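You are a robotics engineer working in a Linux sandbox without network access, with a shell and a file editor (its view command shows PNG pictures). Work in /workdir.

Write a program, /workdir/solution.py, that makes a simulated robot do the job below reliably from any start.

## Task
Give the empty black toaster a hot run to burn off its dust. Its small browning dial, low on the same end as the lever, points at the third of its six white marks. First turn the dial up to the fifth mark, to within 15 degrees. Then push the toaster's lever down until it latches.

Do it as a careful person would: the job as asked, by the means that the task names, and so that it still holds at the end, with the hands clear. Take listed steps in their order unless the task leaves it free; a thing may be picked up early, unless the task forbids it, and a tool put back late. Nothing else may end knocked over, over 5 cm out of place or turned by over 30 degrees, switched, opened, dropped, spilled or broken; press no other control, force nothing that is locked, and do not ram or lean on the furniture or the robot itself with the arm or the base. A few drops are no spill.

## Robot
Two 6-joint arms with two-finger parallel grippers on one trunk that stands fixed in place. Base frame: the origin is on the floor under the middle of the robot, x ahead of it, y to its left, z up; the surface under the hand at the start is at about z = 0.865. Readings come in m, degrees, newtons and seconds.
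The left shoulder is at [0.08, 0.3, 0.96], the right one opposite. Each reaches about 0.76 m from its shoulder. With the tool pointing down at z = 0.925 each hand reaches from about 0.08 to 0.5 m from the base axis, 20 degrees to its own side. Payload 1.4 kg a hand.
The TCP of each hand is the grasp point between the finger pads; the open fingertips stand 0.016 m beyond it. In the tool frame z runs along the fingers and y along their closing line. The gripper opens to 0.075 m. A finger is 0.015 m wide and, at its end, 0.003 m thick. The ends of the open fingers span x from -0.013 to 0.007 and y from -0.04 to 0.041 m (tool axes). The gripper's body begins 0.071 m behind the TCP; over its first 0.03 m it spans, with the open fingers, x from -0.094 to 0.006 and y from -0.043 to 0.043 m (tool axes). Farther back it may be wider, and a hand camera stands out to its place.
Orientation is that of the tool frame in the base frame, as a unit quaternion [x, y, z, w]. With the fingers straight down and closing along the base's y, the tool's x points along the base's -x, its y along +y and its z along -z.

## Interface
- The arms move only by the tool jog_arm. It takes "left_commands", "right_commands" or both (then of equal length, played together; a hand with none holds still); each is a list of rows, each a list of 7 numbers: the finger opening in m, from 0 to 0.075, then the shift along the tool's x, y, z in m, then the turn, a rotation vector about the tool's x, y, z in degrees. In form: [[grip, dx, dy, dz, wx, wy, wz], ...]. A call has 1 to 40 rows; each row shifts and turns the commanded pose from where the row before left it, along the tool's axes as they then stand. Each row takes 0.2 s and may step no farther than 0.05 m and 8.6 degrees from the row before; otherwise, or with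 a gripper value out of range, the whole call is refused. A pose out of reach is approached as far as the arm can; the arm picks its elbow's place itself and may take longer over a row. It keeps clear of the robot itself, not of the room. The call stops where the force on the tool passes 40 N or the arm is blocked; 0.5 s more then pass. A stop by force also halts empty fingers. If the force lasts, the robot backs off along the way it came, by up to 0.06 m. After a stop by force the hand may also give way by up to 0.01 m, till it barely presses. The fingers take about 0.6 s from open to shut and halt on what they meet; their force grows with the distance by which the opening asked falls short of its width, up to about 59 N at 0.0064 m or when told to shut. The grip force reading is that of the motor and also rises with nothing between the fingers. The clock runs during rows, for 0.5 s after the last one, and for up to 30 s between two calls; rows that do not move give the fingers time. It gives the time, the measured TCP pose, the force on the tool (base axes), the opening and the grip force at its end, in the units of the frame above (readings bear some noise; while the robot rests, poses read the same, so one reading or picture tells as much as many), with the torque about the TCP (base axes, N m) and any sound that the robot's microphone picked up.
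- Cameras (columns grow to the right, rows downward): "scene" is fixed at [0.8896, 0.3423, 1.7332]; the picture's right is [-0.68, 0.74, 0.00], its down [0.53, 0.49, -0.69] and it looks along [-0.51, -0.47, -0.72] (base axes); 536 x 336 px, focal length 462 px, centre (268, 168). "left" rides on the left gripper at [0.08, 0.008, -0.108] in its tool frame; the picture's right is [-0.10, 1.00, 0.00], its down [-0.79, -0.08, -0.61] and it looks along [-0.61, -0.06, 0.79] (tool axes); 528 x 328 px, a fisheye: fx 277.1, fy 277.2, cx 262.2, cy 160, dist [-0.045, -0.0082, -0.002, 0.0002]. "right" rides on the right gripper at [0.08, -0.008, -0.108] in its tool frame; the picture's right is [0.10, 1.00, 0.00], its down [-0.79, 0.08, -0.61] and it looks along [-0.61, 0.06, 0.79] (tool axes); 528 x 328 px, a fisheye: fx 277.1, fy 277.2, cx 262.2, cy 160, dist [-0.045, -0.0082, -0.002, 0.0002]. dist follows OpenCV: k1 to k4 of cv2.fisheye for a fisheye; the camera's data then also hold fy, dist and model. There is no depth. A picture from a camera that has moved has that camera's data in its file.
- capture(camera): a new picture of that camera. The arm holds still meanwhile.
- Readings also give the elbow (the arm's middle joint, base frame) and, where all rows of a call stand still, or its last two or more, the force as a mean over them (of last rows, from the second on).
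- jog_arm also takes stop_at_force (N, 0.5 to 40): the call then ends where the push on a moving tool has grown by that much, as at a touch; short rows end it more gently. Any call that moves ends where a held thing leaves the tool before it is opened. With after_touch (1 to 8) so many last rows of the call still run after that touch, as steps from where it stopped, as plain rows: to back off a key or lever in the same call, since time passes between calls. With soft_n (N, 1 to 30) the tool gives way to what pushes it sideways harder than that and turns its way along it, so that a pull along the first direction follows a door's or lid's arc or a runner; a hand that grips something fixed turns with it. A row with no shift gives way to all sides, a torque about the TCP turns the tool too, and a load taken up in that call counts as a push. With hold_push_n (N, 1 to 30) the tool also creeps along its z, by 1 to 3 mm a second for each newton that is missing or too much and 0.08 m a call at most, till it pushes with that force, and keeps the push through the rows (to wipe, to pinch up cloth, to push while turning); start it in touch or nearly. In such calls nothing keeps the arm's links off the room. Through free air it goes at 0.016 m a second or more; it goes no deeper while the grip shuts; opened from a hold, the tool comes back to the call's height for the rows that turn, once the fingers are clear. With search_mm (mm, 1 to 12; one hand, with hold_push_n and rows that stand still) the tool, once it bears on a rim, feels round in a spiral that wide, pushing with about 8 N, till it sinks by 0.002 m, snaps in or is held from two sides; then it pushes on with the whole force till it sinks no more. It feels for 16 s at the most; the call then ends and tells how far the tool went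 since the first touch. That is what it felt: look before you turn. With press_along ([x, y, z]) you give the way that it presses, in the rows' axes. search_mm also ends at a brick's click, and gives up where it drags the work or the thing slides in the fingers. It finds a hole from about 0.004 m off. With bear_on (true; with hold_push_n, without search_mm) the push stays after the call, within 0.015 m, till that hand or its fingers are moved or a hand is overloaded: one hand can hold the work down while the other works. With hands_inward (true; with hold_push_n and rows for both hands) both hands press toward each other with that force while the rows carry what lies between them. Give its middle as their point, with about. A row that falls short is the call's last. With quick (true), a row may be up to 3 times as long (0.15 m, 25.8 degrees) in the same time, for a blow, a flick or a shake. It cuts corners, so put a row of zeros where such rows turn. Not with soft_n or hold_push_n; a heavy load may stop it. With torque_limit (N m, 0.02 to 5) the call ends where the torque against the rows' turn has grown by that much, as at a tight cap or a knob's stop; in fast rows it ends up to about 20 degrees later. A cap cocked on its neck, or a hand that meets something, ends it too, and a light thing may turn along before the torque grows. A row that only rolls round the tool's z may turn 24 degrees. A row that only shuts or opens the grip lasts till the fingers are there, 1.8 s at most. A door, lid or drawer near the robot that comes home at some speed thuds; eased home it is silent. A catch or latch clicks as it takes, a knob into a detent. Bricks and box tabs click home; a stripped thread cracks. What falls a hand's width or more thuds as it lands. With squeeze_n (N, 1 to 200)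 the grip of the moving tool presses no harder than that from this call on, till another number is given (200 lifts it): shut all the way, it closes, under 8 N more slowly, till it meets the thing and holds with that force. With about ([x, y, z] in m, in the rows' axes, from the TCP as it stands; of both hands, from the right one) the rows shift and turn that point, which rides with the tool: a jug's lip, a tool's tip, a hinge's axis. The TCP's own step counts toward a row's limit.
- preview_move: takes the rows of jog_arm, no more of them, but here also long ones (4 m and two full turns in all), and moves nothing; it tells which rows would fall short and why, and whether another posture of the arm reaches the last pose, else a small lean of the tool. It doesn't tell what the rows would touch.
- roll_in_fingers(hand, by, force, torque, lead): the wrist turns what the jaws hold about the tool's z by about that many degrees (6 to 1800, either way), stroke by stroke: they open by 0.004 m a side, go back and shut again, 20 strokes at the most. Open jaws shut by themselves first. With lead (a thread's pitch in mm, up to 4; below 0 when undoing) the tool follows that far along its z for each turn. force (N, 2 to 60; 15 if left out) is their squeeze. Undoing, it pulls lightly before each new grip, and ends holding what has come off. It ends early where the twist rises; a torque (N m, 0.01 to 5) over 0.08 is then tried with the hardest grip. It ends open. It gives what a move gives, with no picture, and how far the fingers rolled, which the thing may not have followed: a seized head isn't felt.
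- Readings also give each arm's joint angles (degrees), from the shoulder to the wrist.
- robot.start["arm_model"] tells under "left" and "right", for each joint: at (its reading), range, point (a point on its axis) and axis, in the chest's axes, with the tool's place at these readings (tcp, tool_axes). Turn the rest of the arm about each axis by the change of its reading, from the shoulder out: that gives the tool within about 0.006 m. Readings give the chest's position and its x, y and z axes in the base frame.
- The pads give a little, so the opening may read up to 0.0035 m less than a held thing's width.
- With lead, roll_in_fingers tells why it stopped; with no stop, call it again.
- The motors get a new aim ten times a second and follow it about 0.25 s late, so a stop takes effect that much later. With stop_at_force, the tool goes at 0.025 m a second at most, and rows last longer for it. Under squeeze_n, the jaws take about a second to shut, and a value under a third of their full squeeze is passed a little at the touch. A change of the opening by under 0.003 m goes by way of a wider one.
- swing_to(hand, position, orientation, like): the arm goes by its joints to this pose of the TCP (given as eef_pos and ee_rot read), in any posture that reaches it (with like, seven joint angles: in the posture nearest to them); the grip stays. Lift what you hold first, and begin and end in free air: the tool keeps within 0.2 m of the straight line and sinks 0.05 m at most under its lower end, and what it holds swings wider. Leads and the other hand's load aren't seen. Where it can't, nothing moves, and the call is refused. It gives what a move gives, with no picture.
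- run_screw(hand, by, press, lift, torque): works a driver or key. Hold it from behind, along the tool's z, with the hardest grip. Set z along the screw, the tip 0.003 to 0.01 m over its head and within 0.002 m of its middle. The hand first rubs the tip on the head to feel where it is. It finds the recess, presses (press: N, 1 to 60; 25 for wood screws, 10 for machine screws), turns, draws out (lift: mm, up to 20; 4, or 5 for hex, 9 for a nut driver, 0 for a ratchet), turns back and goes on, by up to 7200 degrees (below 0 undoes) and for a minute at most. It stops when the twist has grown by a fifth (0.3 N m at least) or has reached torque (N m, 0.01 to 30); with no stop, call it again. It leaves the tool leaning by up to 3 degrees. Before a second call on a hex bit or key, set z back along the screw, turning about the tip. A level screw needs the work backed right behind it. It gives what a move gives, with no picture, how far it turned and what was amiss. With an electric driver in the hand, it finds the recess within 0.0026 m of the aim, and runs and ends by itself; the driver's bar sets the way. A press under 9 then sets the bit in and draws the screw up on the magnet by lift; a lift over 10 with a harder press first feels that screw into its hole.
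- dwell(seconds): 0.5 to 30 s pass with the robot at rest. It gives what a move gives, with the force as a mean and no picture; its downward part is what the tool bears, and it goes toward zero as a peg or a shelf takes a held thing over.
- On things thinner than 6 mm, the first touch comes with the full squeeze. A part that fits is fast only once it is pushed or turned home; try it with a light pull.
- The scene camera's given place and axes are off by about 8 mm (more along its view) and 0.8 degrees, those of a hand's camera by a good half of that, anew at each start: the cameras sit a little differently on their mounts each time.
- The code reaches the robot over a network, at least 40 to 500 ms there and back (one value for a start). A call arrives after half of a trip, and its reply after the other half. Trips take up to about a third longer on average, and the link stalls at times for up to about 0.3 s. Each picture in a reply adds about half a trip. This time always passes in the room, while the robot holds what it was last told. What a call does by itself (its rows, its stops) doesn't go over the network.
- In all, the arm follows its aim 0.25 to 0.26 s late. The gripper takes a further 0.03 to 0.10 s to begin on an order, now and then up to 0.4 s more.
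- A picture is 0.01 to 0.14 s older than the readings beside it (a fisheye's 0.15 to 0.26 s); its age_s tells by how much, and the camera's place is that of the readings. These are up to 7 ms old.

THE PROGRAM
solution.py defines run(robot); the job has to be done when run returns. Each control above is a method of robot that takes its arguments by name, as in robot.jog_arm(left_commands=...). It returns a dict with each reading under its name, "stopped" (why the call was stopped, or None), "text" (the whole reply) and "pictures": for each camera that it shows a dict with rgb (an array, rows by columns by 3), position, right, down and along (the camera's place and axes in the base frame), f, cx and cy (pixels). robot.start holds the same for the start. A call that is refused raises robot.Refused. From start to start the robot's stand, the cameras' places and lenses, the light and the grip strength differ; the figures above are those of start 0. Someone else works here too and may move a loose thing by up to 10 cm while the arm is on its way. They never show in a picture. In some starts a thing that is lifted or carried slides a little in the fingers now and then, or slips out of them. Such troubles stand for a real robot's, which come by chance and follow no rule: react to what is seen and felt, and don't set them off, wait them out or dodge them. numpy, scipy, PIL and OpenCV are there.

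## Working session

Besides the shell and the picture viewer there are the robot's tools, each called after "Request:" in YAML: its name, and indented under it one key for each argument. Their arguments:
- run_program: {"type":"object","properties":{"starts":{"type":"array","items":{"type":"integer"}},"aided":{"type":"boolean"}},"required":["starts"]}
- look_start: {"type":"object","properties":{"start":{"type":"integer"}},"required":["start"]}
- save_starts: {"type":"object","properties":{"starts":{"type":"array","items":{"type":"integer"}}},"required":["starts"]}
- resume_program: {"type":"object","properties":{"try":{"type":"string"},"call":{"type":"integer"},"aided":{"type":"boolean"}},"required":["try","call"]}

Start 0 reads:
t: 0.0
left_eef_pos: [0.3984, 0.2972, 0.8859]
left_ee_rot: [0.005, 1.0, -0.003, 0.003]
left_ft_force: [-0.2, 0.3, 0.1]
left_ft_torque: [0.03, 0.0, 0.01]
left_finger_gap: 0.075
left_finger_force: 0.1
left_joint angles: [0.3, 26.7, 0.0, 93.1, 59.9, 89.6, -0.3]
left_elbow: [0.198, 0.2991, 1.196]
right_eef_pos: [0.3973, -0.2999, 0.8854]
right_ee_rot: [-0.001, 1.0, 0.004, 0.002]
right_ft_force: [-0.2, -0.6, 0.4]
right_ft_torque: [0.02, 0.0, -0.01]
right_finger_gap: 0.075
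right_finger_force: 0.1
right_joint angles: [-0.2, 26.6, 0.0, 93.3, 59.9, 89.5, -0.3]
right_elbow: [0.1982, -0.3002, 1.1959]
chest position: [-0.0001, 0.0002, 0.9598]
chest axes: [[1.0, 0.0, 0.0], [0.0, 1.0, 0.0], [0.0, 0.0, 1.0]]
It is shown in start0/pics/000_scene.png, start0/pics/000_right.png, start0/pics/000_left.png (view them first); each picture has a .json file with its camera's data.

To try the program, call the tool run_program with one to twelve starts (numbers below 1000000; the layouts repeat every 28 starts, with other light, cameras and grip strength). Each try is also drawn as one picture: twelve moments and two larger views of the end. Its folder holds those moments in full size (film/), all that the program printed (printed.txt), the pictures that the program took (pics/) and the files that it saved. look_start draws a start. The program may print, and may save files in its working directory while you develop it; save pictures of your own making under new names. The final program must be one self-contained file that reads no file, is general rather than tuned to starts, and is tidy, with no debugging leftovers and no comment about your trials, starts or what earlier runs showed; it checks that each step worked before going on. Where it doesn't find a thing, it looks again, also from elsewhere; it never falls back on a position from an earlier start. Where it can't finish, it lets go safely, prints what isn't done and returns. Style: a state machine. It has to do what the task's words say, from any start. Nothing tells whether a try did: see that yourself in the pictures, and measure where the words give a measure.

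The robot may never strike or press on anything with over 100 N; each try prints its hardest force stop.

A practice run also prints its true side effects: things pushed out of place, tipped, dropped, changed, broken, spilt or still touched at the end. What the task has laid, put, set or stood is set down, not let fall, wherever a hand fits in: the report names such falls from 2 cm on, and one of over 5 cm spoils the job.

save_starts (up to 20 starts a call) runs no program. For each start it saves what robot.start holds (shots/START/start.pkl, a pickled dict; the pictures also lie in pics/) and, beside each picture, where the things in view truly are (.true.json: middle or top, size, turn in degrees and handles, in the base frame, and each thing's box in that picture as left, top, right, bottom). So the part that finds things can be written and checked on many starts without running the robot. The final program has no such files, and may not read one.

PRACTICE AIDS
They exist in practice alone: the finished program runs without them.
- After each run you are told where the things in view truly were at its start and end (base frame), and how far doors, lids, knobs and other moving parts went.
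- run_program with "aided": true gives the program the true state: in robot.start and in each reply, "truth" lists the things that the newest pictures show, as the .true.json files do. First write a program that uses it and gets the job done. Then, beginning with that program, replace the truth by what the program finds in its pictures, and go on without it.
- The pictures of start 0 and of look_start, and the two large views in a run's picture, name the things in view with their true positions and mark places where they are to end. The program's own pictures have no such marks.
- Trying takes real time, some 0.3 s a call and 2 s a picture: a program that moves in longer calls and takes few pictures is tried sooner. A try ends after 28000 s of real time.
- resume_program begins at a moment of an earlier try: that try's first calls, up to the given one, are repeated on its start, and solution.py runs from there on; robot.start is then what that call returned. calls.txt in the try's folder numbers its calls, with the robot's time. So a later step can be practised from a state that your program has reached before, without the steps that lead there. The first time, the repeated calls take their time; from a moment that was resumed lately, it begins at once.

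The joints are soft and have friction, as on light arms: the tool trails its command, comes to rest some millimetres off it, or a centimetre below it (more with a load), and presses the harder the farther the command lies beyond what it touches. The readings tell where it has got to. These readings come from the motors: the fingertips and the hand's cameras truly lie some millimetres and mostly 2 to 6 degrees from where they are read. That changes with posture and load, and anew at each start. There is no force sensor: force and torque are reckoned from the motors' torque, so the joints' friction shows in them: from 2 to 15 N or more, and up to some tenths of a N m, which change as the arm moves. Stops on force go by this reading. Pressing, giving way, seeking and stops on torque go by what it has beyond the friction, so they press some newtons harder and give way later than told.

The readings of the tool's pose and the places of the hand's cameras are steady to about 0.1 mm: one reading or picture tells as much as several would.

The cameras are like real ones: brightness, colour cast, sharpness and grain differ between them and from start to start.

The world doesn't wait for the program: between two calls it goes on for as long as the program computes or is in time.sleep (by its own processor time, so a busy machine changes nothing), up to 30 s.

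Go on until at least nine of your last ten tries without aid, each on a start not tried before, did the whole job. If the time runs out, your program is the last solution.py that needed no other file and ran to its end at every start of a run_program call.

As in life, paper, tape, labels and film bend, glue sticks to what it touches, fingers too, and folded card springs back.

```bash
cd /workdir; ls -laR . | head -50; cat start0/pics/*.json; nproc; python3 -c "import cv2, numpy, scipy; print(cv2.__version__, numpy.__version__, scipy.__version__)"; pip list 2>/dev/null
```

```text
.:
total 16
drwxr-xr-x  4 agent agent 4096 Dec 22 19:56 .
drwxr-xr-x 22 root  root  4096 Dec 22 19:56 ..
drwxr-xr-x  2 agent agent 4096 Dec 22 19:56 pics
drwxr-xr-x  3 agent agent 4096 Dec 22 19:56 start0

./pics:
total 8
drwxr-xr-x 2 agent agent 4096 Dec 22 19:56 .
drwxr-xr-x 4 agent agent 4096 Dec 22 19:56 ..

./start0:
total 12
drwxr-xr-x 3 agent agent 4096 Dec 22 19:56 .
drwxr-xr-x 4 agent agent 4096 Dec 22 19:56 ..
drwxr-xr-x 2 agent agent 4096 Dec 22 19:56 pics

./start0/pics:
total 772
drwxr-xr-x 2 agent agent   4096 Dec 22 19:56 .
drwxr-xr-x 3 agent agent   4096 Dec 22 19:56 ..
-rw-r--r-- 1 agent agent    274 Jan  1  1970 000_left.json
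-rw-r--r-- 1 agent agent 251282 Jan  1  1970 000_left.png
-rw-r--r-- 1 agent agent    274 Jan  1  1970 000_right.json
-rw-r--r-- 1 agent agent 227531 Jan  1  1970 000_right.png
-rw-r--r-- 1 agent agent    196 Jan  1  1970 000_scene.json
-rw-r--r-- 1 agent agent 282920 Jan  1  1970 000_scene.png
{"position": [0.3172, 0.3067, 0.9928], "right": [0.1075, 0.9942, -0.0066], "down": [0.7829, -0.0806, 0.617], "along": [0.6128, -0.0716, -0.787], "f": 277.1, "cx": 262.2, "cy": 160.0, "fy": 277.2, "dist": [-0.045, -0.0082, -0.002, 0.0002], "model": "fisheye", "age_s": 0.185}{"position": [0.3178, -0.3085, 0.9941], "right": [-0.1003, 0.995, 0.0084], "down": [0.7848, 0.0739, 0.6153], "along": [0.6116, 0.0682, -0.7882], "f": 277.1, "cx": 262.2, "cy": 160.0, "fy": 277.2, "dist": [-0.045, -0.0082, -0.002, 0.0002], "model": "fisheye", "age_s": 0.186}{"position": [0.8896, 0.3423, 1.7332], "right": [-0.676, 0.7369, 0.0], "down": [0.5318, 0.4879, -0.6922], "along": [-0.5101, -0.468, -0.7217], "f": 461.6, "cx": 268.0, "cy": 168.0, "age_s": 0.029}2
4.12.0 2.3.5 1.16.1
```

View /workdir/start0/pics/000_scene.png

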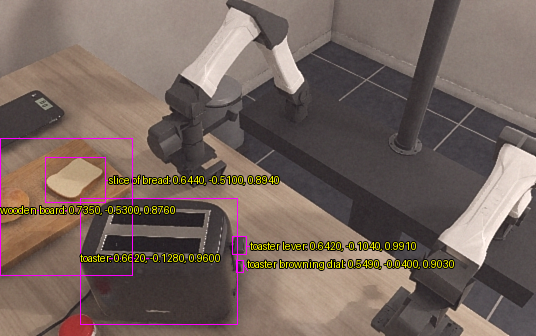

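View /workdir/start0/pics/000_right.png

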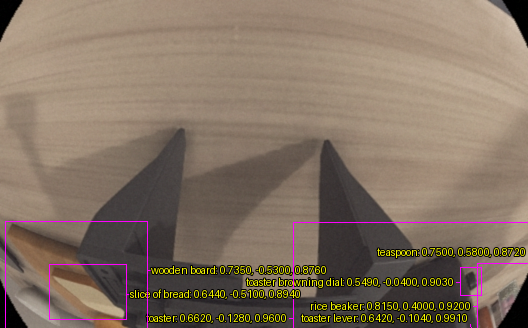

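View /workdir/start0/pics/000_left.png

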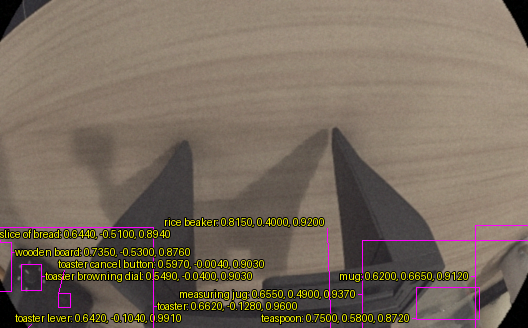

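Request:
save_starts:
  starts: [0,1,2,3,4,5,6,7,8,9,10,11,12,13,14,15,16,17,18,19]

```text
shots/0: start.pkl, pics/000_scene.true.json, pics/000_right.true.json, pics/000_left.true.json
shots/1: start.pkl, pics/000_scene.true.json, pics/000_right.true.json, pics/000_left.true.json
shots/2: start.pkl, pics/000_scene.true.json, pics/000_right.true.json, pics/000_left.true.json
shots/3: start.pkl, pics/000_scene.true.json, pics/000_right.true.json, pics/000_left.true.json
shots/4: start.pkl, pics/000_scene.true.json, pics/000_right.true.json, pics/000_left.true.json
shots/5: start.pkl, pics/000_scene.true.json, pics/000_right.true.json, pics/000_left.true.json
shots/6: start.pkl, pics/000_scene.true.json, pics/000_right.true.json, pics/000_left.true.json
shots/7: start.pkl, pics/000_scene.true.json, pics/000_right.true.json, pics/000_left.true.json
shots/8: start.pkl, pics/000_scene.true.json, pics/000_right.true.json, pics/000_left.true.json
shots/9: start.pkl, pics/000_scene.true.json, pics/000_right.true.json, pics/000_left.true.json
shots/10: start.pkl, pics/000_scene.true.json, pics/000_right.true.json, pics/000_left.true.json
shots/11: start.pkl, pics/000_scene.true.json, pics/000_right.true.json, pics/000_left.true.json
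shots/12: start.pkl, pics/000_scene.true.json, pics/000_right.true.json, pics/000_left.true.json
shots/13: start.pkl, pics/000_scene.true.json, pics/000_right.true.json, pics/000_left.true.json
shots/14: start.pkl, pics/000_scene.true.json, pics/000_right.true.json, pics/000_left.true.json
shots/15: start.pkl, pics/000_scene.true.json, pics/000_right.true.json, pics/000_left.true.json
shots/16: start.pkl, pics/000_scene.true.json, pics/000_right.true.json, pics/000_left.true.json
shots/17: start.pkl, pics/000_scene.true.json, pics/000_right.true.json, pics/000_left.true.json
shots/18: start.pkl, pics/000_scene.true.json, pics/000_right.true.json, pics/000_left.true.json
shots/19: start.pkl, pics/000_scene.true.json, pics/000_right.true.json, pics/000_left.true.json
```

Request:
save_starts:
  starts: [20,21,22,23,24,25,26,27,28,29,30,31]

```text
shots/20: start.pkl, pics/000_scene.true.json, pics/000_right.true.json, pics/000_left.true.json
shots/21: start.pkl, pics/000_scene.true.json, pics/000_right.true.json, pics/000_left.true.json
shots/22: start.pkl, pics/000_scene.true.json, pics/000_right.true.json, pics/000_left.true.json
shots/23: start.pkl, pics/000_scene.true.json, pics/000_right.true.json, pics/000_left.true.json
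shots/24: start.pkl, pics/000_scene.true.json, pics/000_right.true.json, pics/000_left.true.json
shots/25: start.pkl, pics/000_scene.true.json, pics/000_right.true.json, pics/000_left.true.json
shots/26: start.pkl, pics/000_scene.true.json, pics/000_right.true.json, pics/000_left.true.json
shots/27: start.pkl, pics/000_scene.true.json, pics/000_right.true.json, pics/000_left.true.json
shots/28: start.pkl, pics/000_scene.true.json, pics/000_right.true.json, pics/000_left.true.json
shots/29: start.pkl, pics/000_scene.true.json, pics/000_right.true.json, pics/000_left.true.json
shots/30: start.pkl, pics/000_scene.true.json, pics/000_right.true.json, pics/000_left.true.json
shots/31: start.pkl, pics/000_scene.true.json, pics/000_right.true.json, pics/000_left.true.json
```

```bash
cd /workdir; cat shots/0/pics/000_scene.true.json; echo; python3 -c "
import pickle, pprint
d=pickle.load(open('shots/0/start.pkl','rb'))
for k,v in d.items():
    if k=='pictures':
        for c,p in v.items(): print(c,{a:(b if a!='rgb' else b.shape) for a,b in p.items()})
    else: print(k, v)
"
```

```text
{"time_s": 0.0, "things": [{"name": "toaster browning dial", "centre": [0.549, -0.04, 0.903], "handles": [[0.548, -0.039, 0.903]], "moves": "turns", "axis": [0.65, -0.76, 0.0], "pivot": [0.552, -0.044, 0.903], "now": 100.0, "shut_open": [0.0, 250.0], "box": [236, 260, 243, 272]}, {"name": "toaster lever", "centre": [0.642, -0.104, 0.991], "handles": [[0.565, -0.013, 1.028]], "moves": "slides", "axis": [0.0, 0.0, -1.0], "now": -0.0, "shut_open": [0.0, 0.076], "box": [232, 236, 246, 254]}, {"name": "toaster", "centre": [0.662, -0.128, 0.96], "size": [0.17, 0.27, 0.19], "yaw": -140.0, "tilt": 0, "foot_top_z": [0.865, 1.055], "box": [80, 198, 237, 324]}, {"name": "slice of bread", "centre": [0.644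, -0.51, 0.894], "corners": [[0.698, -0.552, 0.897], [0.684, -0.455, 0.894], [0.584, -0.477, 0.898], [0.602, -0.564, 0.897]], "top_z": 0.9, "box": [45, 157, 105, 202]}, {"name": "measuring jug", "centre": [0.655, 0.49, 0.937], "size": [0.173, 0.12, 0.145], "yaw": -130.0, "tilt": 0, "foot_top_z": [0.865, 1.01], "handles": [[0.603, 0.428, 0.945]]}, {"name": "toaster cancel button", "centre": [0.597, -0.004, 0.903], "handles": [[0.596, -0.003, 0.903]], "moves": "slides", "axis": [0.65, -0.76, 0.0], "now": -0.0, "shut_open": [0.0, 0.002]}, {"name": "wooden board", "centre": [0.735, -0.53, 0.876], "size": [0.36, 0.25, 0.022], "yaw": -2.0, "tilt": 0, "foot_top_z": [0.865, 0.887], "box": [0, 138, 132, 275]}, {"name": "rice beaker", "centre": [0.815, 0.4, 0.92], "size": [0.084, 0.082, 0.11], "yaw": -90.0, "tilt": 0, "foot_top_z": [0.865, 0.975]}, {"name": "teaspoon", "centre": [0.75, 0.58, 0.872], "size": [0.14, 0.029, 0.014], "yaw": -85.0, "tilt": 0, "foot_top_z": [0.865, 0.879], "handles": [[0.748, 0.599, 0.872]]}, {"name": "mug", "centre": [0.62, 0.665, 0.912], "size": [0.116, 0.078, 0.095], "yaw": -150.0, "tilt": 0, "foot_top_z": [0.865, 0.96], "handles": [[0.574, 0.638, 0.92]]}]}
stopped None
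text t: 0.0
left_eef_pos: [0.3984, 0.2972, 0.8859]
left_ee_rot: [0.005, 1.0, -0.003, 0.003]
left_ft_force: [-0.2, 0.3, 0.1]
left_ft_torque: [0.03, 0.0, 0.01]
left_finger_gap: 0.075
left_finger_force: 0.1
left_joint angles: [0.3, 26.7, 0.0, 93.1, 59.9, 89.6, -0.3]
left_elbow: [0.198, 0.2991, 1.196]
right_eef_pos: [0.3973, -0.2999, 0.8854]
right_ee_rot: [-0.001, 1.0, 0.004, 0.002]
right_ft_force: [-0.2, -0.6, 0.4]
right_ft_torque: [0.02, 0.0, -0.01]
right_finger_gap: 0.075
right_finger_force: 0.1
right_joint angles: [-0.2, 26.6, 0.0, 93.3, 59.9, 89.5, -0.3]
right_elbow: [0.1982, -0.3002, 1.1959]
chest position: [-0.0001, 0.0002, 0.9598]
chest axes: [[1.0, 0.0, 0.0], [0.0, 1.0, 0.0], [0.0, 0.0, 1.0]]
t 0.0
left_eef_pos [0.3984, 0.2972, 0.8859]
left_ee_rot [0.005, 1.0, -0.003, 0.003]
left_ft_force [-0.2, 0.3, 0.1]
left_ft_torque [0.03, 0.0, 0.01]
left_finger_gap 0.075
left_finger_force 0.1
left_joint angles [0.3, 26.7, 0.0, 93.1, 59.9, 89.6, -0.3]
left_elbow [0.198, 0.2991, 1.196]
right_eef_pos [0.3973, -0.2999, 0.8854]
right_ee_rot [-0.001, 1.0, 0.004, 0.002]
right_ft_force [-0.2, -0.6, 0.4]
right_ft_torque [0.02, 0.0, -0.01]
right_finger_gap 0.075
right_finger_force 0.1
right_joint angles [-0.2, 26.6, 0.0, 93.3, 59.9, 89.5, -0.3]
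right_elbow [0.1982, -0.3002, 1.1959]
chest position [-0.0001, 0.0002, 0.9598]
chest axes [[1.0, 0.0, 0.0], [0.0, 1.0, 0.0], [0.0, 0.0, 1.0]]
scene {'position': array([0.8896, 0.3423, 1.7332]), 'right': array([-0.676 ,  0.7369,  0.    ]), 'down': array([ 0.5318,  0.4879, -0.6922]), 'along': array([-0.5101, -0.468 , -0.7217]), 'f': 461.6, 'cx': 268.0, 'cy': 168.0, 'age_s': 0.029, 'rgb': (336, 536, 3)}
right {'position': array([ 0.3178, -0.3085,  0.9941]), 'right': array([-0.1003,  0.995 ,  0.0084]), 'down': array([0.7848, 0.0739, 0.6153]), 'along': array([ 0.6116,  0.0682, -0.7882]), 'f': 277.1, 'cx': 262.2, 'cy': 160.0, 'fy': 277.2, 'dist': array([-0.045 , -0.0082, -0.002 ,  0.0002]), 'model': 'fisheye', 'age_s': 0.186, 'rgb': (328, 528, 3)}
left {'position': array([0.3172, 0.3067, 0.9928]), 'right': array([ 0.1075,  0.9942, -0.0066]), 'down': array([ 0.7829, -0.0806,  0.617 ]), 'along': array([ 0.6128, -0.0716, -0.787 ]), 'f': 277.1, 'cx': 262.2, 'cy': 160.0, 'fy': 277.2, 'dist': array([-0.045 , -0.0082, -0.002 ,  0.0002]), 'model': 'fisheye', 'age_s': 0.185, 'rgb': (328, 528, 3)}
arm_model {'left': {'at': [0.29, 26.67, 0.0, 93.07, 59.94, 89.56, -0.29], 'range': [[-148.0, 173.0], [-88.0, 118.0], [0.0, 0.0], [2.0, 175.0], [-88.0, 88.0], [2.0, 178.0], [-118.0, 118.0]], 'point': [[0.06, 0.3, -0.0409], [0.08, 0.2999, 0.0], [0.08, 0.2999, 0.0], [0.1985, 0.2993, 0.2359], [0.441, 0.298, 0.1665], [0.4809, 0.2978, 0.0927], [0.4416, 0.2978, 0.0572]], 'axis': [[0.0, 0.0, -1.0], [0.0051, 1.0, 0.0], [0.0, 0.0, 0.0], [0.0051, 1.0, 0.0], [0.0051, 1.0, 0.0], [1.0, -0.0051, 0.0056], [-0.0056, 0.0076, 1.0]], 'slides': [False, False, False, False, False, False, False], 'tcp': [0.3983, 0.2972, -0.074], 'tool_axes': [[-0.9999, 0.0103, -0.0056], [0.0103, 0.9999, -0.0076], [0.0056, -0.0076, -1.0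]]}, 'right': {'at': [-0.17, 26.59, 0.0, 93.34, 59.87, 89.53, -0.32], 'range': [[-148.0, 173.0], [-88.0, 118.0], [0.0, 0.0], [2.0, 175.0], [-88.0, 88.0], [2.0, 178.0], [-118.0, 118.0]], 'point': [[0.06, -0.3, -0.0409], [0.08, -0.3, 0.0], [0.08, -0.3, 0.0], [0.1982, -0.3004, 0.2361], [0.4404, -0.3011, 0.1658], [0.4802, -0.3013, 0.0919], [0.4408, -0.3008, 0.0565]], 'axis': [[0.0, 0.0, 1.0], [0.003, 1.0, 0.0], [0.0, 0.0, 0.0], [0.003, 1.0, 0.0], [0.003, 1.0, 0.0], [-1.0, 0.003, -0.0034], [0.0034, 0.0082, -1.0]], 'slides': [False, False, False, False, False, False, False], 'tcp': [0.3973, -0.2999, -0.0747], 'tool_axes': [[-1.0, -0.0026, -0.0034], [-0.0026, 1.0, 0.0082], [0.0034, 0.0082, -1.0]]}}
```

```bash
cd /workdir; mkdir -p dev; cat > dev/sheet.py <<'E'
import pickle, numpy as np, cv2, sys, json
for part in range(3):
    ims=[]
    for s in range(part*12, min(part*12+12,32)):
        d=pickle.load(open(f'shots/{s}/start.pkl','rb'))
        im=d['pictures']['scene']['rgb'][:,:,::-1].copy()
        im=cv2.resize(im,(536,336))
        cv2.putText(im,str(s),(5,25),0,0.9,(0,255,255),2)
        ims.append(im)
    while len(ims)%3: ims.append(np.zeros_like(ims[0]))
    cv2.imwrite(f'dev/sheet{part}.png',np.vstack([np.hstack(ims[i:i+3]) for i in range(0,len(ims),3)]))
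for s in range(32):
    d=pickle.load(open(f'shots/{s}/start.pkl','rb'))
    p=d['pictures']['scene']
    print(s,np.round(p['position'],2),np.round(p['along'],2),p['f'],p['rgb'].shape, d['left_eef_pos'], d['right_eef_pos'], d['pictures']['left']['rgb'].shape)
E
python3 dev/sheet.py
```

```text
0 [0.89 0.34 1.73] [-0.51 -0.47 -0.72] 461.6 (336, 536, 3) [0.3984, 0.2972, 0.8859] [0.3973, -0.2999, 0.8854] (328, 528, 3)
1 [0.75 0.56 1.7 ] [-0.27 -0.72 -0.64] 461.6 (336, 536, 3) [0.3957, 0.3021, 0.893] [0.3985, -0.2998, 0.8859] (328, 528, 3)
2 [0.97 0.38 1.71] [-0.53 -0.5  -0.68] 461.6 (336, 536, 3) [0.3987, 0.2989, 0.8869] [0.3978, -0.3032, 0.8857] (328, 528, 3)
3 [0.78 0.49 1.7 ] [-0.37 -0.63 -0.68] 461.6 (336, 536, 3) [0.3979, 0.3037, 0.8864] [0.3981, -0.2997, 0.8859] (328, 528, 3)
4 [ 0.15 -0.31  1.8 ] [ 0.44  0.4  -0.8 ] 461.6 (336, 536, 3) [0.3996, 0.3, 0.8866] [0.3977, -0.2994, 0.8858] (328, 528, 3)
5 [0.04 0.   1.5 ] [ 0.69  0.03 -0.73] 255.4 (336, 536, 3) [0.3992, 0.3015, 0.8857] [0.3985, -0.3013, 0.8857] (328, 528, 3)
6 [ 0.31 -0.51  1.74] [ 0.16  0.54 -0.83] 383.3 (336, 536, 3) [0.3973, 0.3008, 0.8871] [0.4003, -0.2991, 0.8861] (328, 528, 3)
7 [ 0.04 -0.03  1.51] [ 0.7  -0.25 -0.67] 277.8 (336, 536, 3) [0.397, 0.3006, 0.8866] [0.3981, -0.3001, 0.8858] (328, 528, 3)
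8 [0.74 0.55 1.71] [-0.26 -0.68 -0.68] 461.6 (336, 536, 3) [0.3975, 0.3009, 0.8869] [0.3969, -0.2981, 0.8858] (328, 528, 3)
9 [0.62 0.57 1.69] [-0.19 -0.73 -0.66] 461.6 (336, 536, 3) [0.3958, 0.2996, 0.8892] [0.3993, -0.3011, 0.8857] (328, 528, 3)
10 [ 0.21 -0.05  1.89] [ 0.35  0.09 -0.93] 461.6 (336, 536, 3) [0.3968, 0.2987, 0.8873] [0.3989, -0.3004, 0.886] (328, 528, 3)
11 [0.68 0.57 1.71] [-0.2  -0.7  -0.68] 461.6 (336, 536, 3) [0.3993, 0.3008, 0.8865] [0.3951, -0.2973, 0.8855] (328, 528, 3)
12 [0.84 0.39 1.74] [-0.45 -0.51 -0.73] 461.6 (336, 536, 3) [0.3961, 0.3, 0.8875] [0.3973, -0.2999, 0.8853] (328, 528, 3)
13 [ 0.25 -0.43  1.78] [ 0.34  0.52 -0.78] 461.6 (336, 536, 3) [0.3971, 0.2974, 0.8861] [0.3964, -0.299, 0.8855] (328, 528, 3)
14 [ 0.32 -0.47  1.78] [ 0.26  0.6  -0.76] 461.6 (336, 536, 3) [0.3978, 0.2976, 0.8862] [0.398, -0.3013, 0.8854] (328, 528, 3)
15 [ 0.23 -0.45  1.76] [ 0.26  0.48 -0.84] 386.2 (336, 536, 3) [0.397, 0.301, 0.8858] [0.3975, -0.3027, 0.8853] (328, 528, 3)
16 [ 0.13 -0.61  2.06] [ 0.29  0.45 -0.85] 461.6 (336, 536, 3) [0.3978, 0.3002, 0.8867] [0.3973, -0.3027, 0.8856] (328, 528, 3)
17 [0.97 0.33 1.73] [-0.54 -0.45 -0.71] 461.6 (336, 536, 3) [0.3973, 0.3, 0.887] [0.3981, -0.301, 0.8859] (328, 528, 3)
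18 [ 0.23 -0.1   1.89] [ 0.28  0.15 -0.95] 461.6 (336, 536, 3) [0.399, 0.2975, 0.887] [0.3983, -0.3011, 0.8858] (328, 528, 3)
19 [0.76 0.53 1.71] [-0.29 -0.67 -0.69] 461.6 (336, 536, 3) [0.3977, 0.3008, 0.8867] [0.3998, -0.301, 0.8861] (328, 528, 3)
20 [ 0.21 -0.72  2.  ] [ 0.24  0.53 -0.81] 461.6 (336, 536, 3) [0.3988, 0.303, 0.8868] [0.3973, -0.301, 0.8859] (328, 528, 3)
21 [0.73 0.49 1.75] [-0.26 -0.62 -0.74] 461.6 (336, 536, 3) [0.398, 0.2968, 0.8865] [0.3978, -0.2982, 0.8857] (328, 528, 3)
22 [ 0.45 -0.6   1.69] [ 0.08  0.71 -0.7 ] 461.6 (336, 536, 3) [0.3971, 0.2996, 0.8869] [0.3985, -0.2999, 0.8858] (328, 528, 3)
23 [ 0.26 -0.43  1.78] [ 0.33  0.56 -0.76] 461.6 (336, 536, 3) [0.3974, 0.3004, 0.8864] [0.3981, -0.2974, 0.8857] (328, 528, 3)
24 [ 0.34 -0.48  1.78] [ 0.23  0.57 -0.79] 461.6 (336, 536, 3) [0.3941, 0.2978, 0.8897] [0.3982, -0.302, 0.8858] (328, 528, 3)
25 [0.64 0.59 1.7 ] [-0.16 -0.73 -0.66] 461.6 (336, 536, 3) [0.3984, 0.2981, 0.887] [0.3983, -0.2995, 0.8858] (328, 528, 3)
26 [0.84 0.48 1.72] [-0.38 -0.61 -0.7 ] 461.6 (336, 536, 3) [0.3995, 0.2976, 0.8868] [0.3982, -0.2982, 0.8858] (328, 528, 3)
27 [0.84 0.39 1.79] [-0.38 -0.51 -0.77] 461.6 (336, 536, 3) [0.3985, 0.3031, 0.8868] [0.3946, -0.3028, 0.8859] (328, 528, 3)
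28 [ 0.19 -0.44  1.75] [ 0.31  0.48 -0.82] 383.1 (336, 536, 3) [0.3981, 0.3033, 0.8861] [0.3976, -0.3028, 0.8857] (328, 528, 3)
29 [ 0.04 -0.02  1.5 ] [ 0.65 -0.16 -0.74] 247.8 (336, 536, 3) [0.395, 0.3031, 0.8903] [0.3983, -0.3005, 0.8857] (328, 528, 3)
30 [ 0.05 -0.02  1.52] [ 0.8  -0.16 -0.58] 277.1 (336, 536, 3) [0.3987, 0.2996, 0.8863] [0.3977, -0.2979, 0.8857] (328, 528, 3)
31 [ 0.15 -0.6   2.07] [ 0.25  0.45 -0.86] 461.6 (336, 536, 3) [0.3983, 0.2997, 0.8867] [0.3978, -0.3026, 0.8856] (328, 528, 3)
```

View /workdir/dev/sheet0.png

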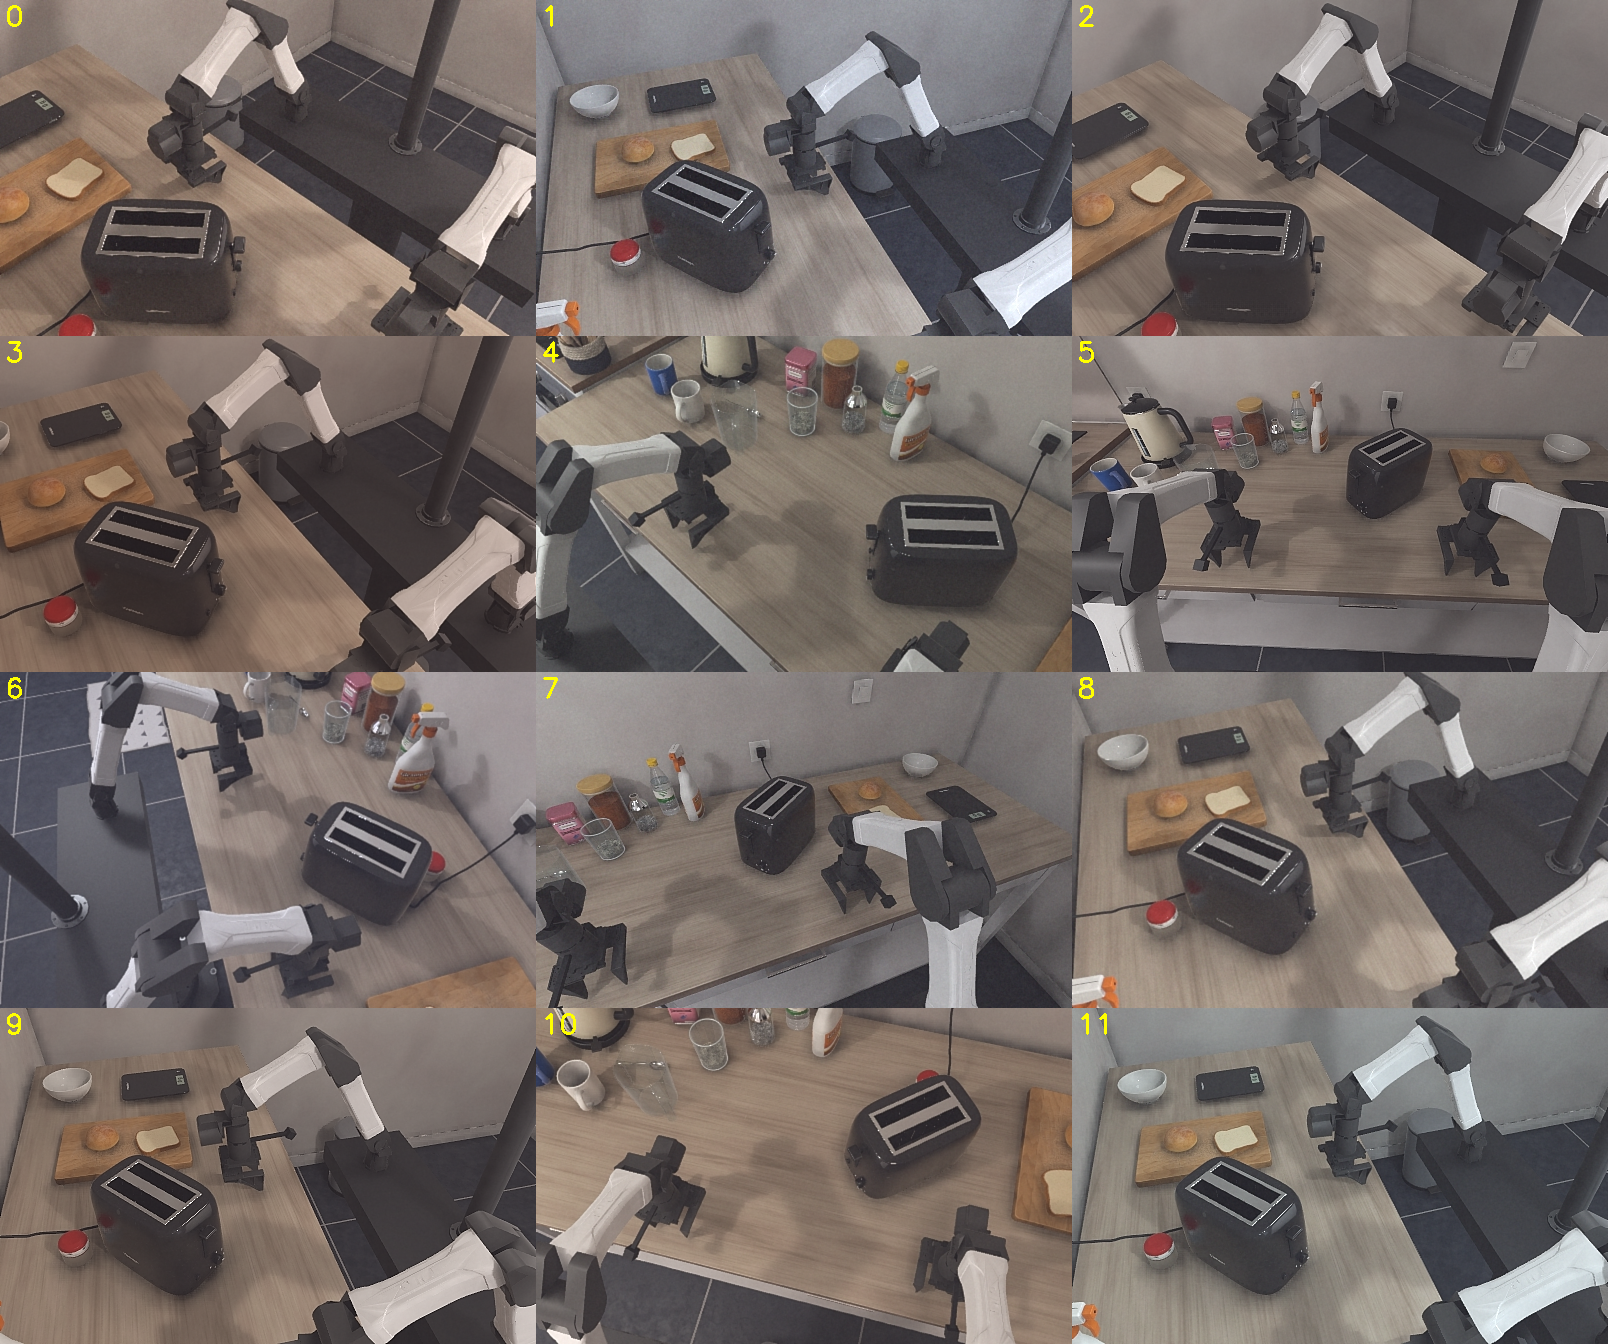

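View /workdir/dev/sheet1.png

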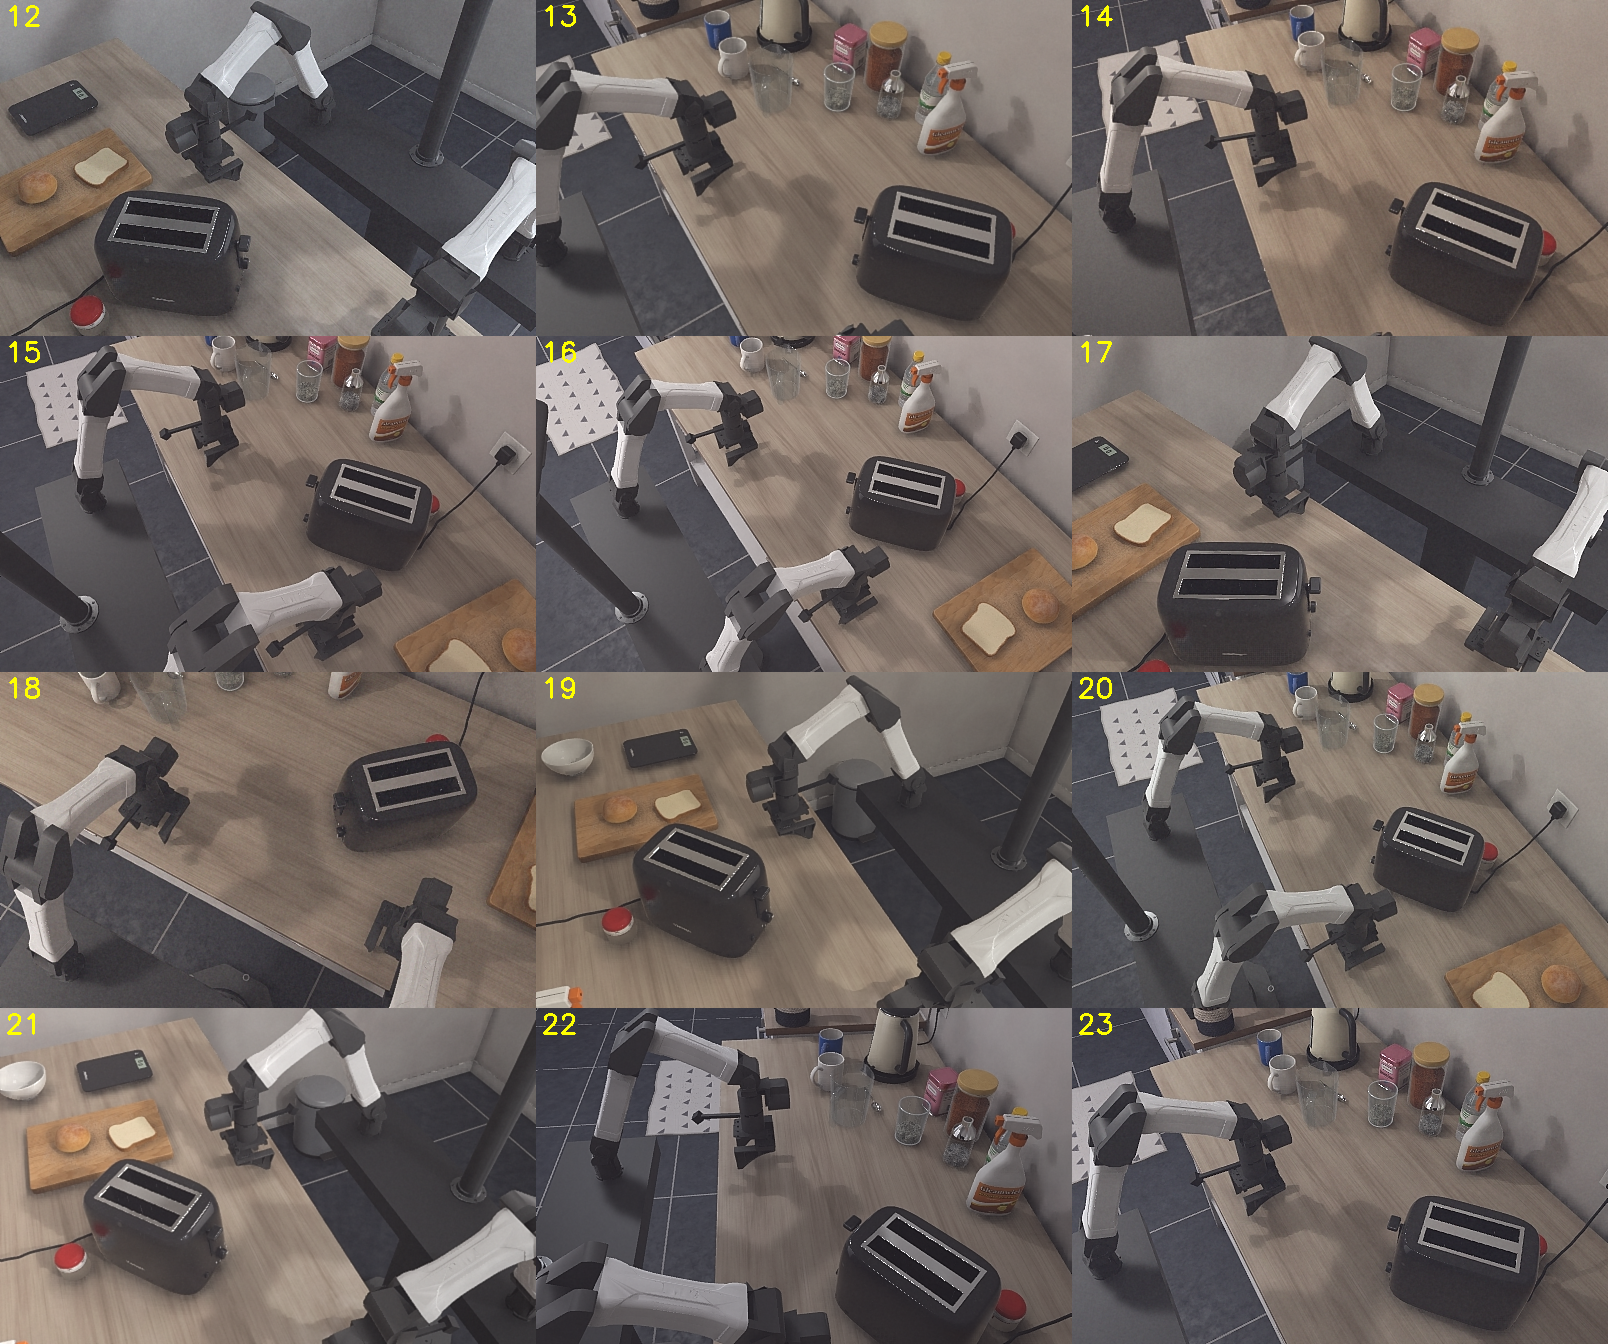

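```bash
cd /workdir; cat > dev/truth.py <<'E'
import json,glob, numpy as np
def truth(s):
    T={}
    for c in ('scene','left','right'):
        for t in json.load(open(f'/workdir/shots/{s}/pics/000_{c}.true.json'))['things']:
            T.setdefault(t['name'],t)
    return T
if __name__=='__main__':
  for s in range(32):
    T=truth(s)
    t=T['toaster']; d=T.get('toaster browning dial'); l=T.get('toaster lever'); c=T.get('toaster cancel button')
    y=np.radians(t['yaw']); R=np.array([[np.cos(y),-np.sin(y),0],[np.sin(y),np.cos(y),0],[0,0,1]])
    o=np.array(t['centre']); o[2]=t['foot_top_z'][0]
    f=lambda p: np.round(R.T@(np.array(p)-o),3)
    print(s,t['centre'],t['size'],t['yaw'],'dial',d and (d['handles'][0],f(d['handles'][0]),f(d['pivot']),d['now']),'lev',l and f(l['handles'][0]), c and f(c['handles'][0]))
E
python3 dev/truth.py
```

```text
0 [0.662, -0.128, 0.96] [0.17, 0.27, 0.19] -140.0 dial ([0.548, -0.039, 0.903], array([ 0.03 , -0.141,  0.038]), array([ 0.03 , -0.135,  0.038]), 100.0) lev [ 0.    -0.15   0.163] [-0.03  -0.138  0.038]
1 [0.712, -0.178, 0.96] [0.17, 0.27, 0.19] -140.0 dial ([0.598, -0.089, 0.903], array([ 0.03 , -0.141,  0.038]), array([ 0.03 , -0.135,  0.038]), 100.0) lev [ 0.    -0.15   0.163] [-0.03  -0.138  0.038]
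2 [0.712, -0.128, 0.96] [0.17, 0.27, 0.19] -140.0 dial ([0.598, -0.039, 0.903], array([ 0.03 , -0.141,  0.038]), array([ 0.03 , -0.135,  0.038]), 100.0) lev [ 0.    -0.15   0.163] [-0.03  -0.138  0.038]
3 [0.662, -0.128, 0.96] [0.17, 0.27, 0.19] -140.0 dial ([0.548, -0.039, 0.903], array([ 0.03 , -0.141,  0.038]), array([ 0.03 , -0.135,  0.038]), 100.0) lev [ 0.    -0.15   0.163] [-0.03  -0.138  0.038]
4 [0.712, -0.178, 0.96] [0.17, 0.27, 0.19] -140.0 dial ([0.598, -0.089, 0.903], array([ 0.03 , -0.141,  0.038]), array([ 0.03 , -0.135,  0.038]), 100.0) lev [ 0.    -0.15   0.163] [-0.03  -0.138  0.038]
5 [0.712, -0.128, 0.96] [0.17, 0.27, 0.19] -140.0 dial ([0.598, -0.039, 0.903], array([ 0.03 , -0.141,  0.038]), array([ 0.03 , -0.135,  0.038]), 100.0) lev [ 0.    -0.15   0.163] [-0.03  -0.138  0.038]
6 [0.662, -0.128, 0.96] [0.17, 0.27, 0.19] -140.0 dial ([0.548, -0.039, 0.903], array([ 0.03 , -0.141,  0.038]), array([ 0.03 , -0.135,  0.038]), 100.0) lev [ 0.    -0.15   0.163] [-0.03  -0.138  0.038]
7 [0.712, -0.178, 0.96] [0.17, 0.27, 0.19] -140.0 dial ([0.598, -0.089, 0.903], array([ 0.03 , -0.141,  0.038]), array([ 0.03 , -0.135,  0.038]), 100.0) lev [ 0.    -0.15   0.163] [-0.03  -0.138  0.038]
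8 [0.712, -0.128, 0.96] [0.17, 0.27, 0.19] -140.0 dial ([0.598, -0.039, 0.903], array([ 0.03 , -0.141,  0.038]), array([ 0.03 , -0.135,  0.038]), 100.0) lev [ 0.    -0.15   0.163] [-0.03  -0.138  0.038]
9 [0.662, -0.128, 0.96] [0.17, 0.27, 0.19] -140.0 dial ([0.548, -0.039, 0.903], array([ 0.03 , -0.141,  0.038]), array([ 0.03 , -0.135,  0.038]), 100.0) lev [ 0.    -0.15   0.163] [-0.03  -0.138  0.038]
10 [0.712, -0.178, 0.96] [0.17, 0.27, 0.19] -140.0 dial ([0.598, -0.089, 0.903], array([ 0.03 , -0.141,  0.038]), array([ 0.03 , -0.135,  0.038]), 100.0) lev [ 0.    -0.15   0.163] [-0.03  -0.138  0.038]
11 [0.712, -0.128, 0.96] [0.17, 0.27, 0.19] -140.0 dial ([0.598, -0.039, 0.903], array([ 0.03 , -0.141,  0.038]), array([ 0.03 , -0.135,  0.038]), 100.0) lev [ 0.    -0.15   0.163] [-0.03  -0.138  0.038]
12 [0.662, -0.128, 0.96] [0.17, 0.27, 0.19] -140.0 dial ([0.548, -0.039, 0.903], array([ 0.03 , -0.141,  0.038]), array([ 0.03 , -0.135,  0.038]), 100.0) lev [ 0.    -0.15   0.163] [-0.03  -0.138  0.038]
13 [0.712, -0.178, 0.96] [0.17, 0.27, 0.19] -140.0 dial ([0.598, -0.089, 0.903], array([ 0.03 , -0.141,  0.038]), array([ 0.03 , -0.135,  0.038]), 100.0) lev [ 0.    -0.15   0.163] [-0.03  -0.138  0.038]
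14 [0.712, -0.128, 0.96] [0.17, 0.27, 0.19] -140.0 dial ([0.598, -0.039, 0.903], array([ 0.03 , -0.141,  0.038]), array([ 0.03 , -0.135,  0.038]), 100.0) lev [ 0.    -0.15   0.163] [-0.03  -0.138  0.038]
15 [0.662, -0.128, 0.96] [0.17, 0.27, 0.19] -140.0 dial ([0.548, -0.039, 0.903], array([ 0.03 , -0.141,  0.038]), array([ 0.03 , -0.135,  0.038]), 100.0) lev [ 0.    -0.15   0.163] [-0.03  -0.138  0.038]
16 [0.712, -0.178, 0.96] [0.17, 0.27, 0.19] -140.0 dial ([0.598, -0.089, 0.903], array([ 0.03 , -0.141,  0.038]), array([ 0.03 , -0.135,  0.038]), 100.0) lev [ 0.    -0.15   0.163] [-0.03  -0.138  0.038]
17 [0.712, -0.128, 0.96] [0.17, 0.27, 0.19] -140.0 dial ([0.598, -0.039, 0.903], array([ 0.03 , -0.141,  0.038]), array([ 0.03 , -0.135,  0.038]), 100.0) lev [ 0.    -0.15   0.163] [-0.03  -0.138  0.038]
18 [0.712, -0.178, 0.96] [0.17, 0.27, 0.19] -140.0 dial ([0.598, -0.089, 0.903], array([ 0.03 , -0.141,  0.038]), array([ 0.03 , -0.135,  0.038]), 100.0) lev [ 0.    -0.15   0.163] [-0.03  -0.138  0.038]
19 [0.712, -0.128, 0.96] [0.17, 0.27, 0.19] -140.0 dial ([0.598, -0.039, 0.903], array([ 0.03 , -0.141,  0.038]), array([ 0.03 , -0.135,  0.038]), 100.0) lev [ 0.    -0.15   0.163] [-0.03  -0.138  0.038]
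20 [0.712, -0.178, 0.96] [0.17, 0.27, 0.19] -140.0 dial ([0.598, -0.089, 0.903], array([ 0.03 , -0.141,  0.038]), array([ 0.03 , -0.135,  0.038]), 100.0) lev [ 0.    -0.15   0.163] [-0.03  -0.138  0.038]
21 [0.712, -0.128, 0.96] [0.17, 0.27, 0.19] -140.0 dial ([0.598, -0.039, 0.903], array([ 0.03 , -0.141,  0.038]), array([ 0.03 , -0.135,  0.038]), 100.0) lev [ 0.    -0.15   0.163] [-0.03  -0.138  0.038]
22 [0.712, -0.178, 0.96] [0.17, 0.27, 0.19] -140.0 dial ([0.598, -0.089, 0.903], array([ 0.03 , -0.141,  0.038]), array([ 0.03 , -0.135,  0.038]), 100.0) lev [ 0.    -0.15   0.163] [-0.03  -0.138  0.038]
23 [0.712, -0.128, 0.96] [0.17, 0.27, 0.19] -140.0 dial ([0.598, -0.039, 0.903], array([ 0.03 , -0.141,  0.038]), array([ 0.03 , -0.135,  0.038]), 100.0) lev [ 0.    -0.15   0.163] [-0.03  -0.138  0.038]
24 [0.712, -0.178, 0.96] [0.17, 0.27, 0.19] -140.0 dial ([0.598, -0.089, 0.903], array([ 0.03 , -0.141,  0.038]), array([ 0.03 , -0.135,  0.038]), 100.0) lev [ 0.    -0.15   0.163] [-0.03  -0.138  0.038]
25 [0.712, -0.128, 0.96] [0.17, 0.27, 0.19] -140.0 dial ([0.598, -0.039, 0.903], array([ 0.03 , -0.141,  0.038]), array([ 0.03 , -0.135,  0.038]), 100.0) lev [ 0.    -0.15   0.163] [-0.03  -0.138  0.038]
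26 [0.712, -0.128, 0.96] [0.17, 0.27, 0.19] -140.0 dial ([0.598, -0.039, 0.903], array([ 0.03 , -0.141,  0.038]), array([ 0.03 , -0.135,  0.038]), 100.0) lev [ 0.    -0.15   0.163] [-0.03  -0.138  0.038]
27 [0.712, -0.128, 0.96] [0.17, 0.27, 0.19] -140.0 dial ([0.598, -0.039, 0.903], array([ 0.03 , -0.141,  0.038]), array([ 0.03 , -0.135,  0.038]), 100.0) lev [ 0.    -0.15   0.163] [-0.03  -0.138  0.038]
28 [0.662, -0.128, 0.96] [0.17, 0.27, 0.19] -140.0 dial ([0.548, -0.039, 0.903], array([ 0.03 , -0.141,  0.038]), array([ 0.03 , -0.135,  0.038]), 100.0) lev [ 0.    -0.15   0.163] [-0.03  -0.138  0.038]
29 [0.712, -0.178, 0.96] [0.17, 0.27, 0.19] -140.0 dial ([0.598, -0.089, 0.903], array([ 0.03 , -0.141,  0.038]), array([ 0.03 , -0.135,  0.038]), 100.0) lev [ 0.    -0.15   0.163] [-0.03  -0.138  0.038]
30 [0.712, -0.128, 0.96] [0.17, 0.27, 0.19] -140.0 dial ([0.598, -0.039, 0.903], array([ 0.03 , -0.141,  0.038]), array([ 0.03 , -0.135,  0.038]), 100.0) lev [ 0.    -0.15   0.163] [-0.03  -0.138  0.038]
31 [0.662, -0.128, 0.96] [0.17, 0.27, 0.19] -140.0 dial ([0.548, -0.039, 0.903], array([ 0.03 , -0.141,  0.038]), array([ 0.03 , -0.135,  0.038]), 100.0) lev [ 0.    -0.15   0.163] [-0.03  -0.138  0.038]
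```

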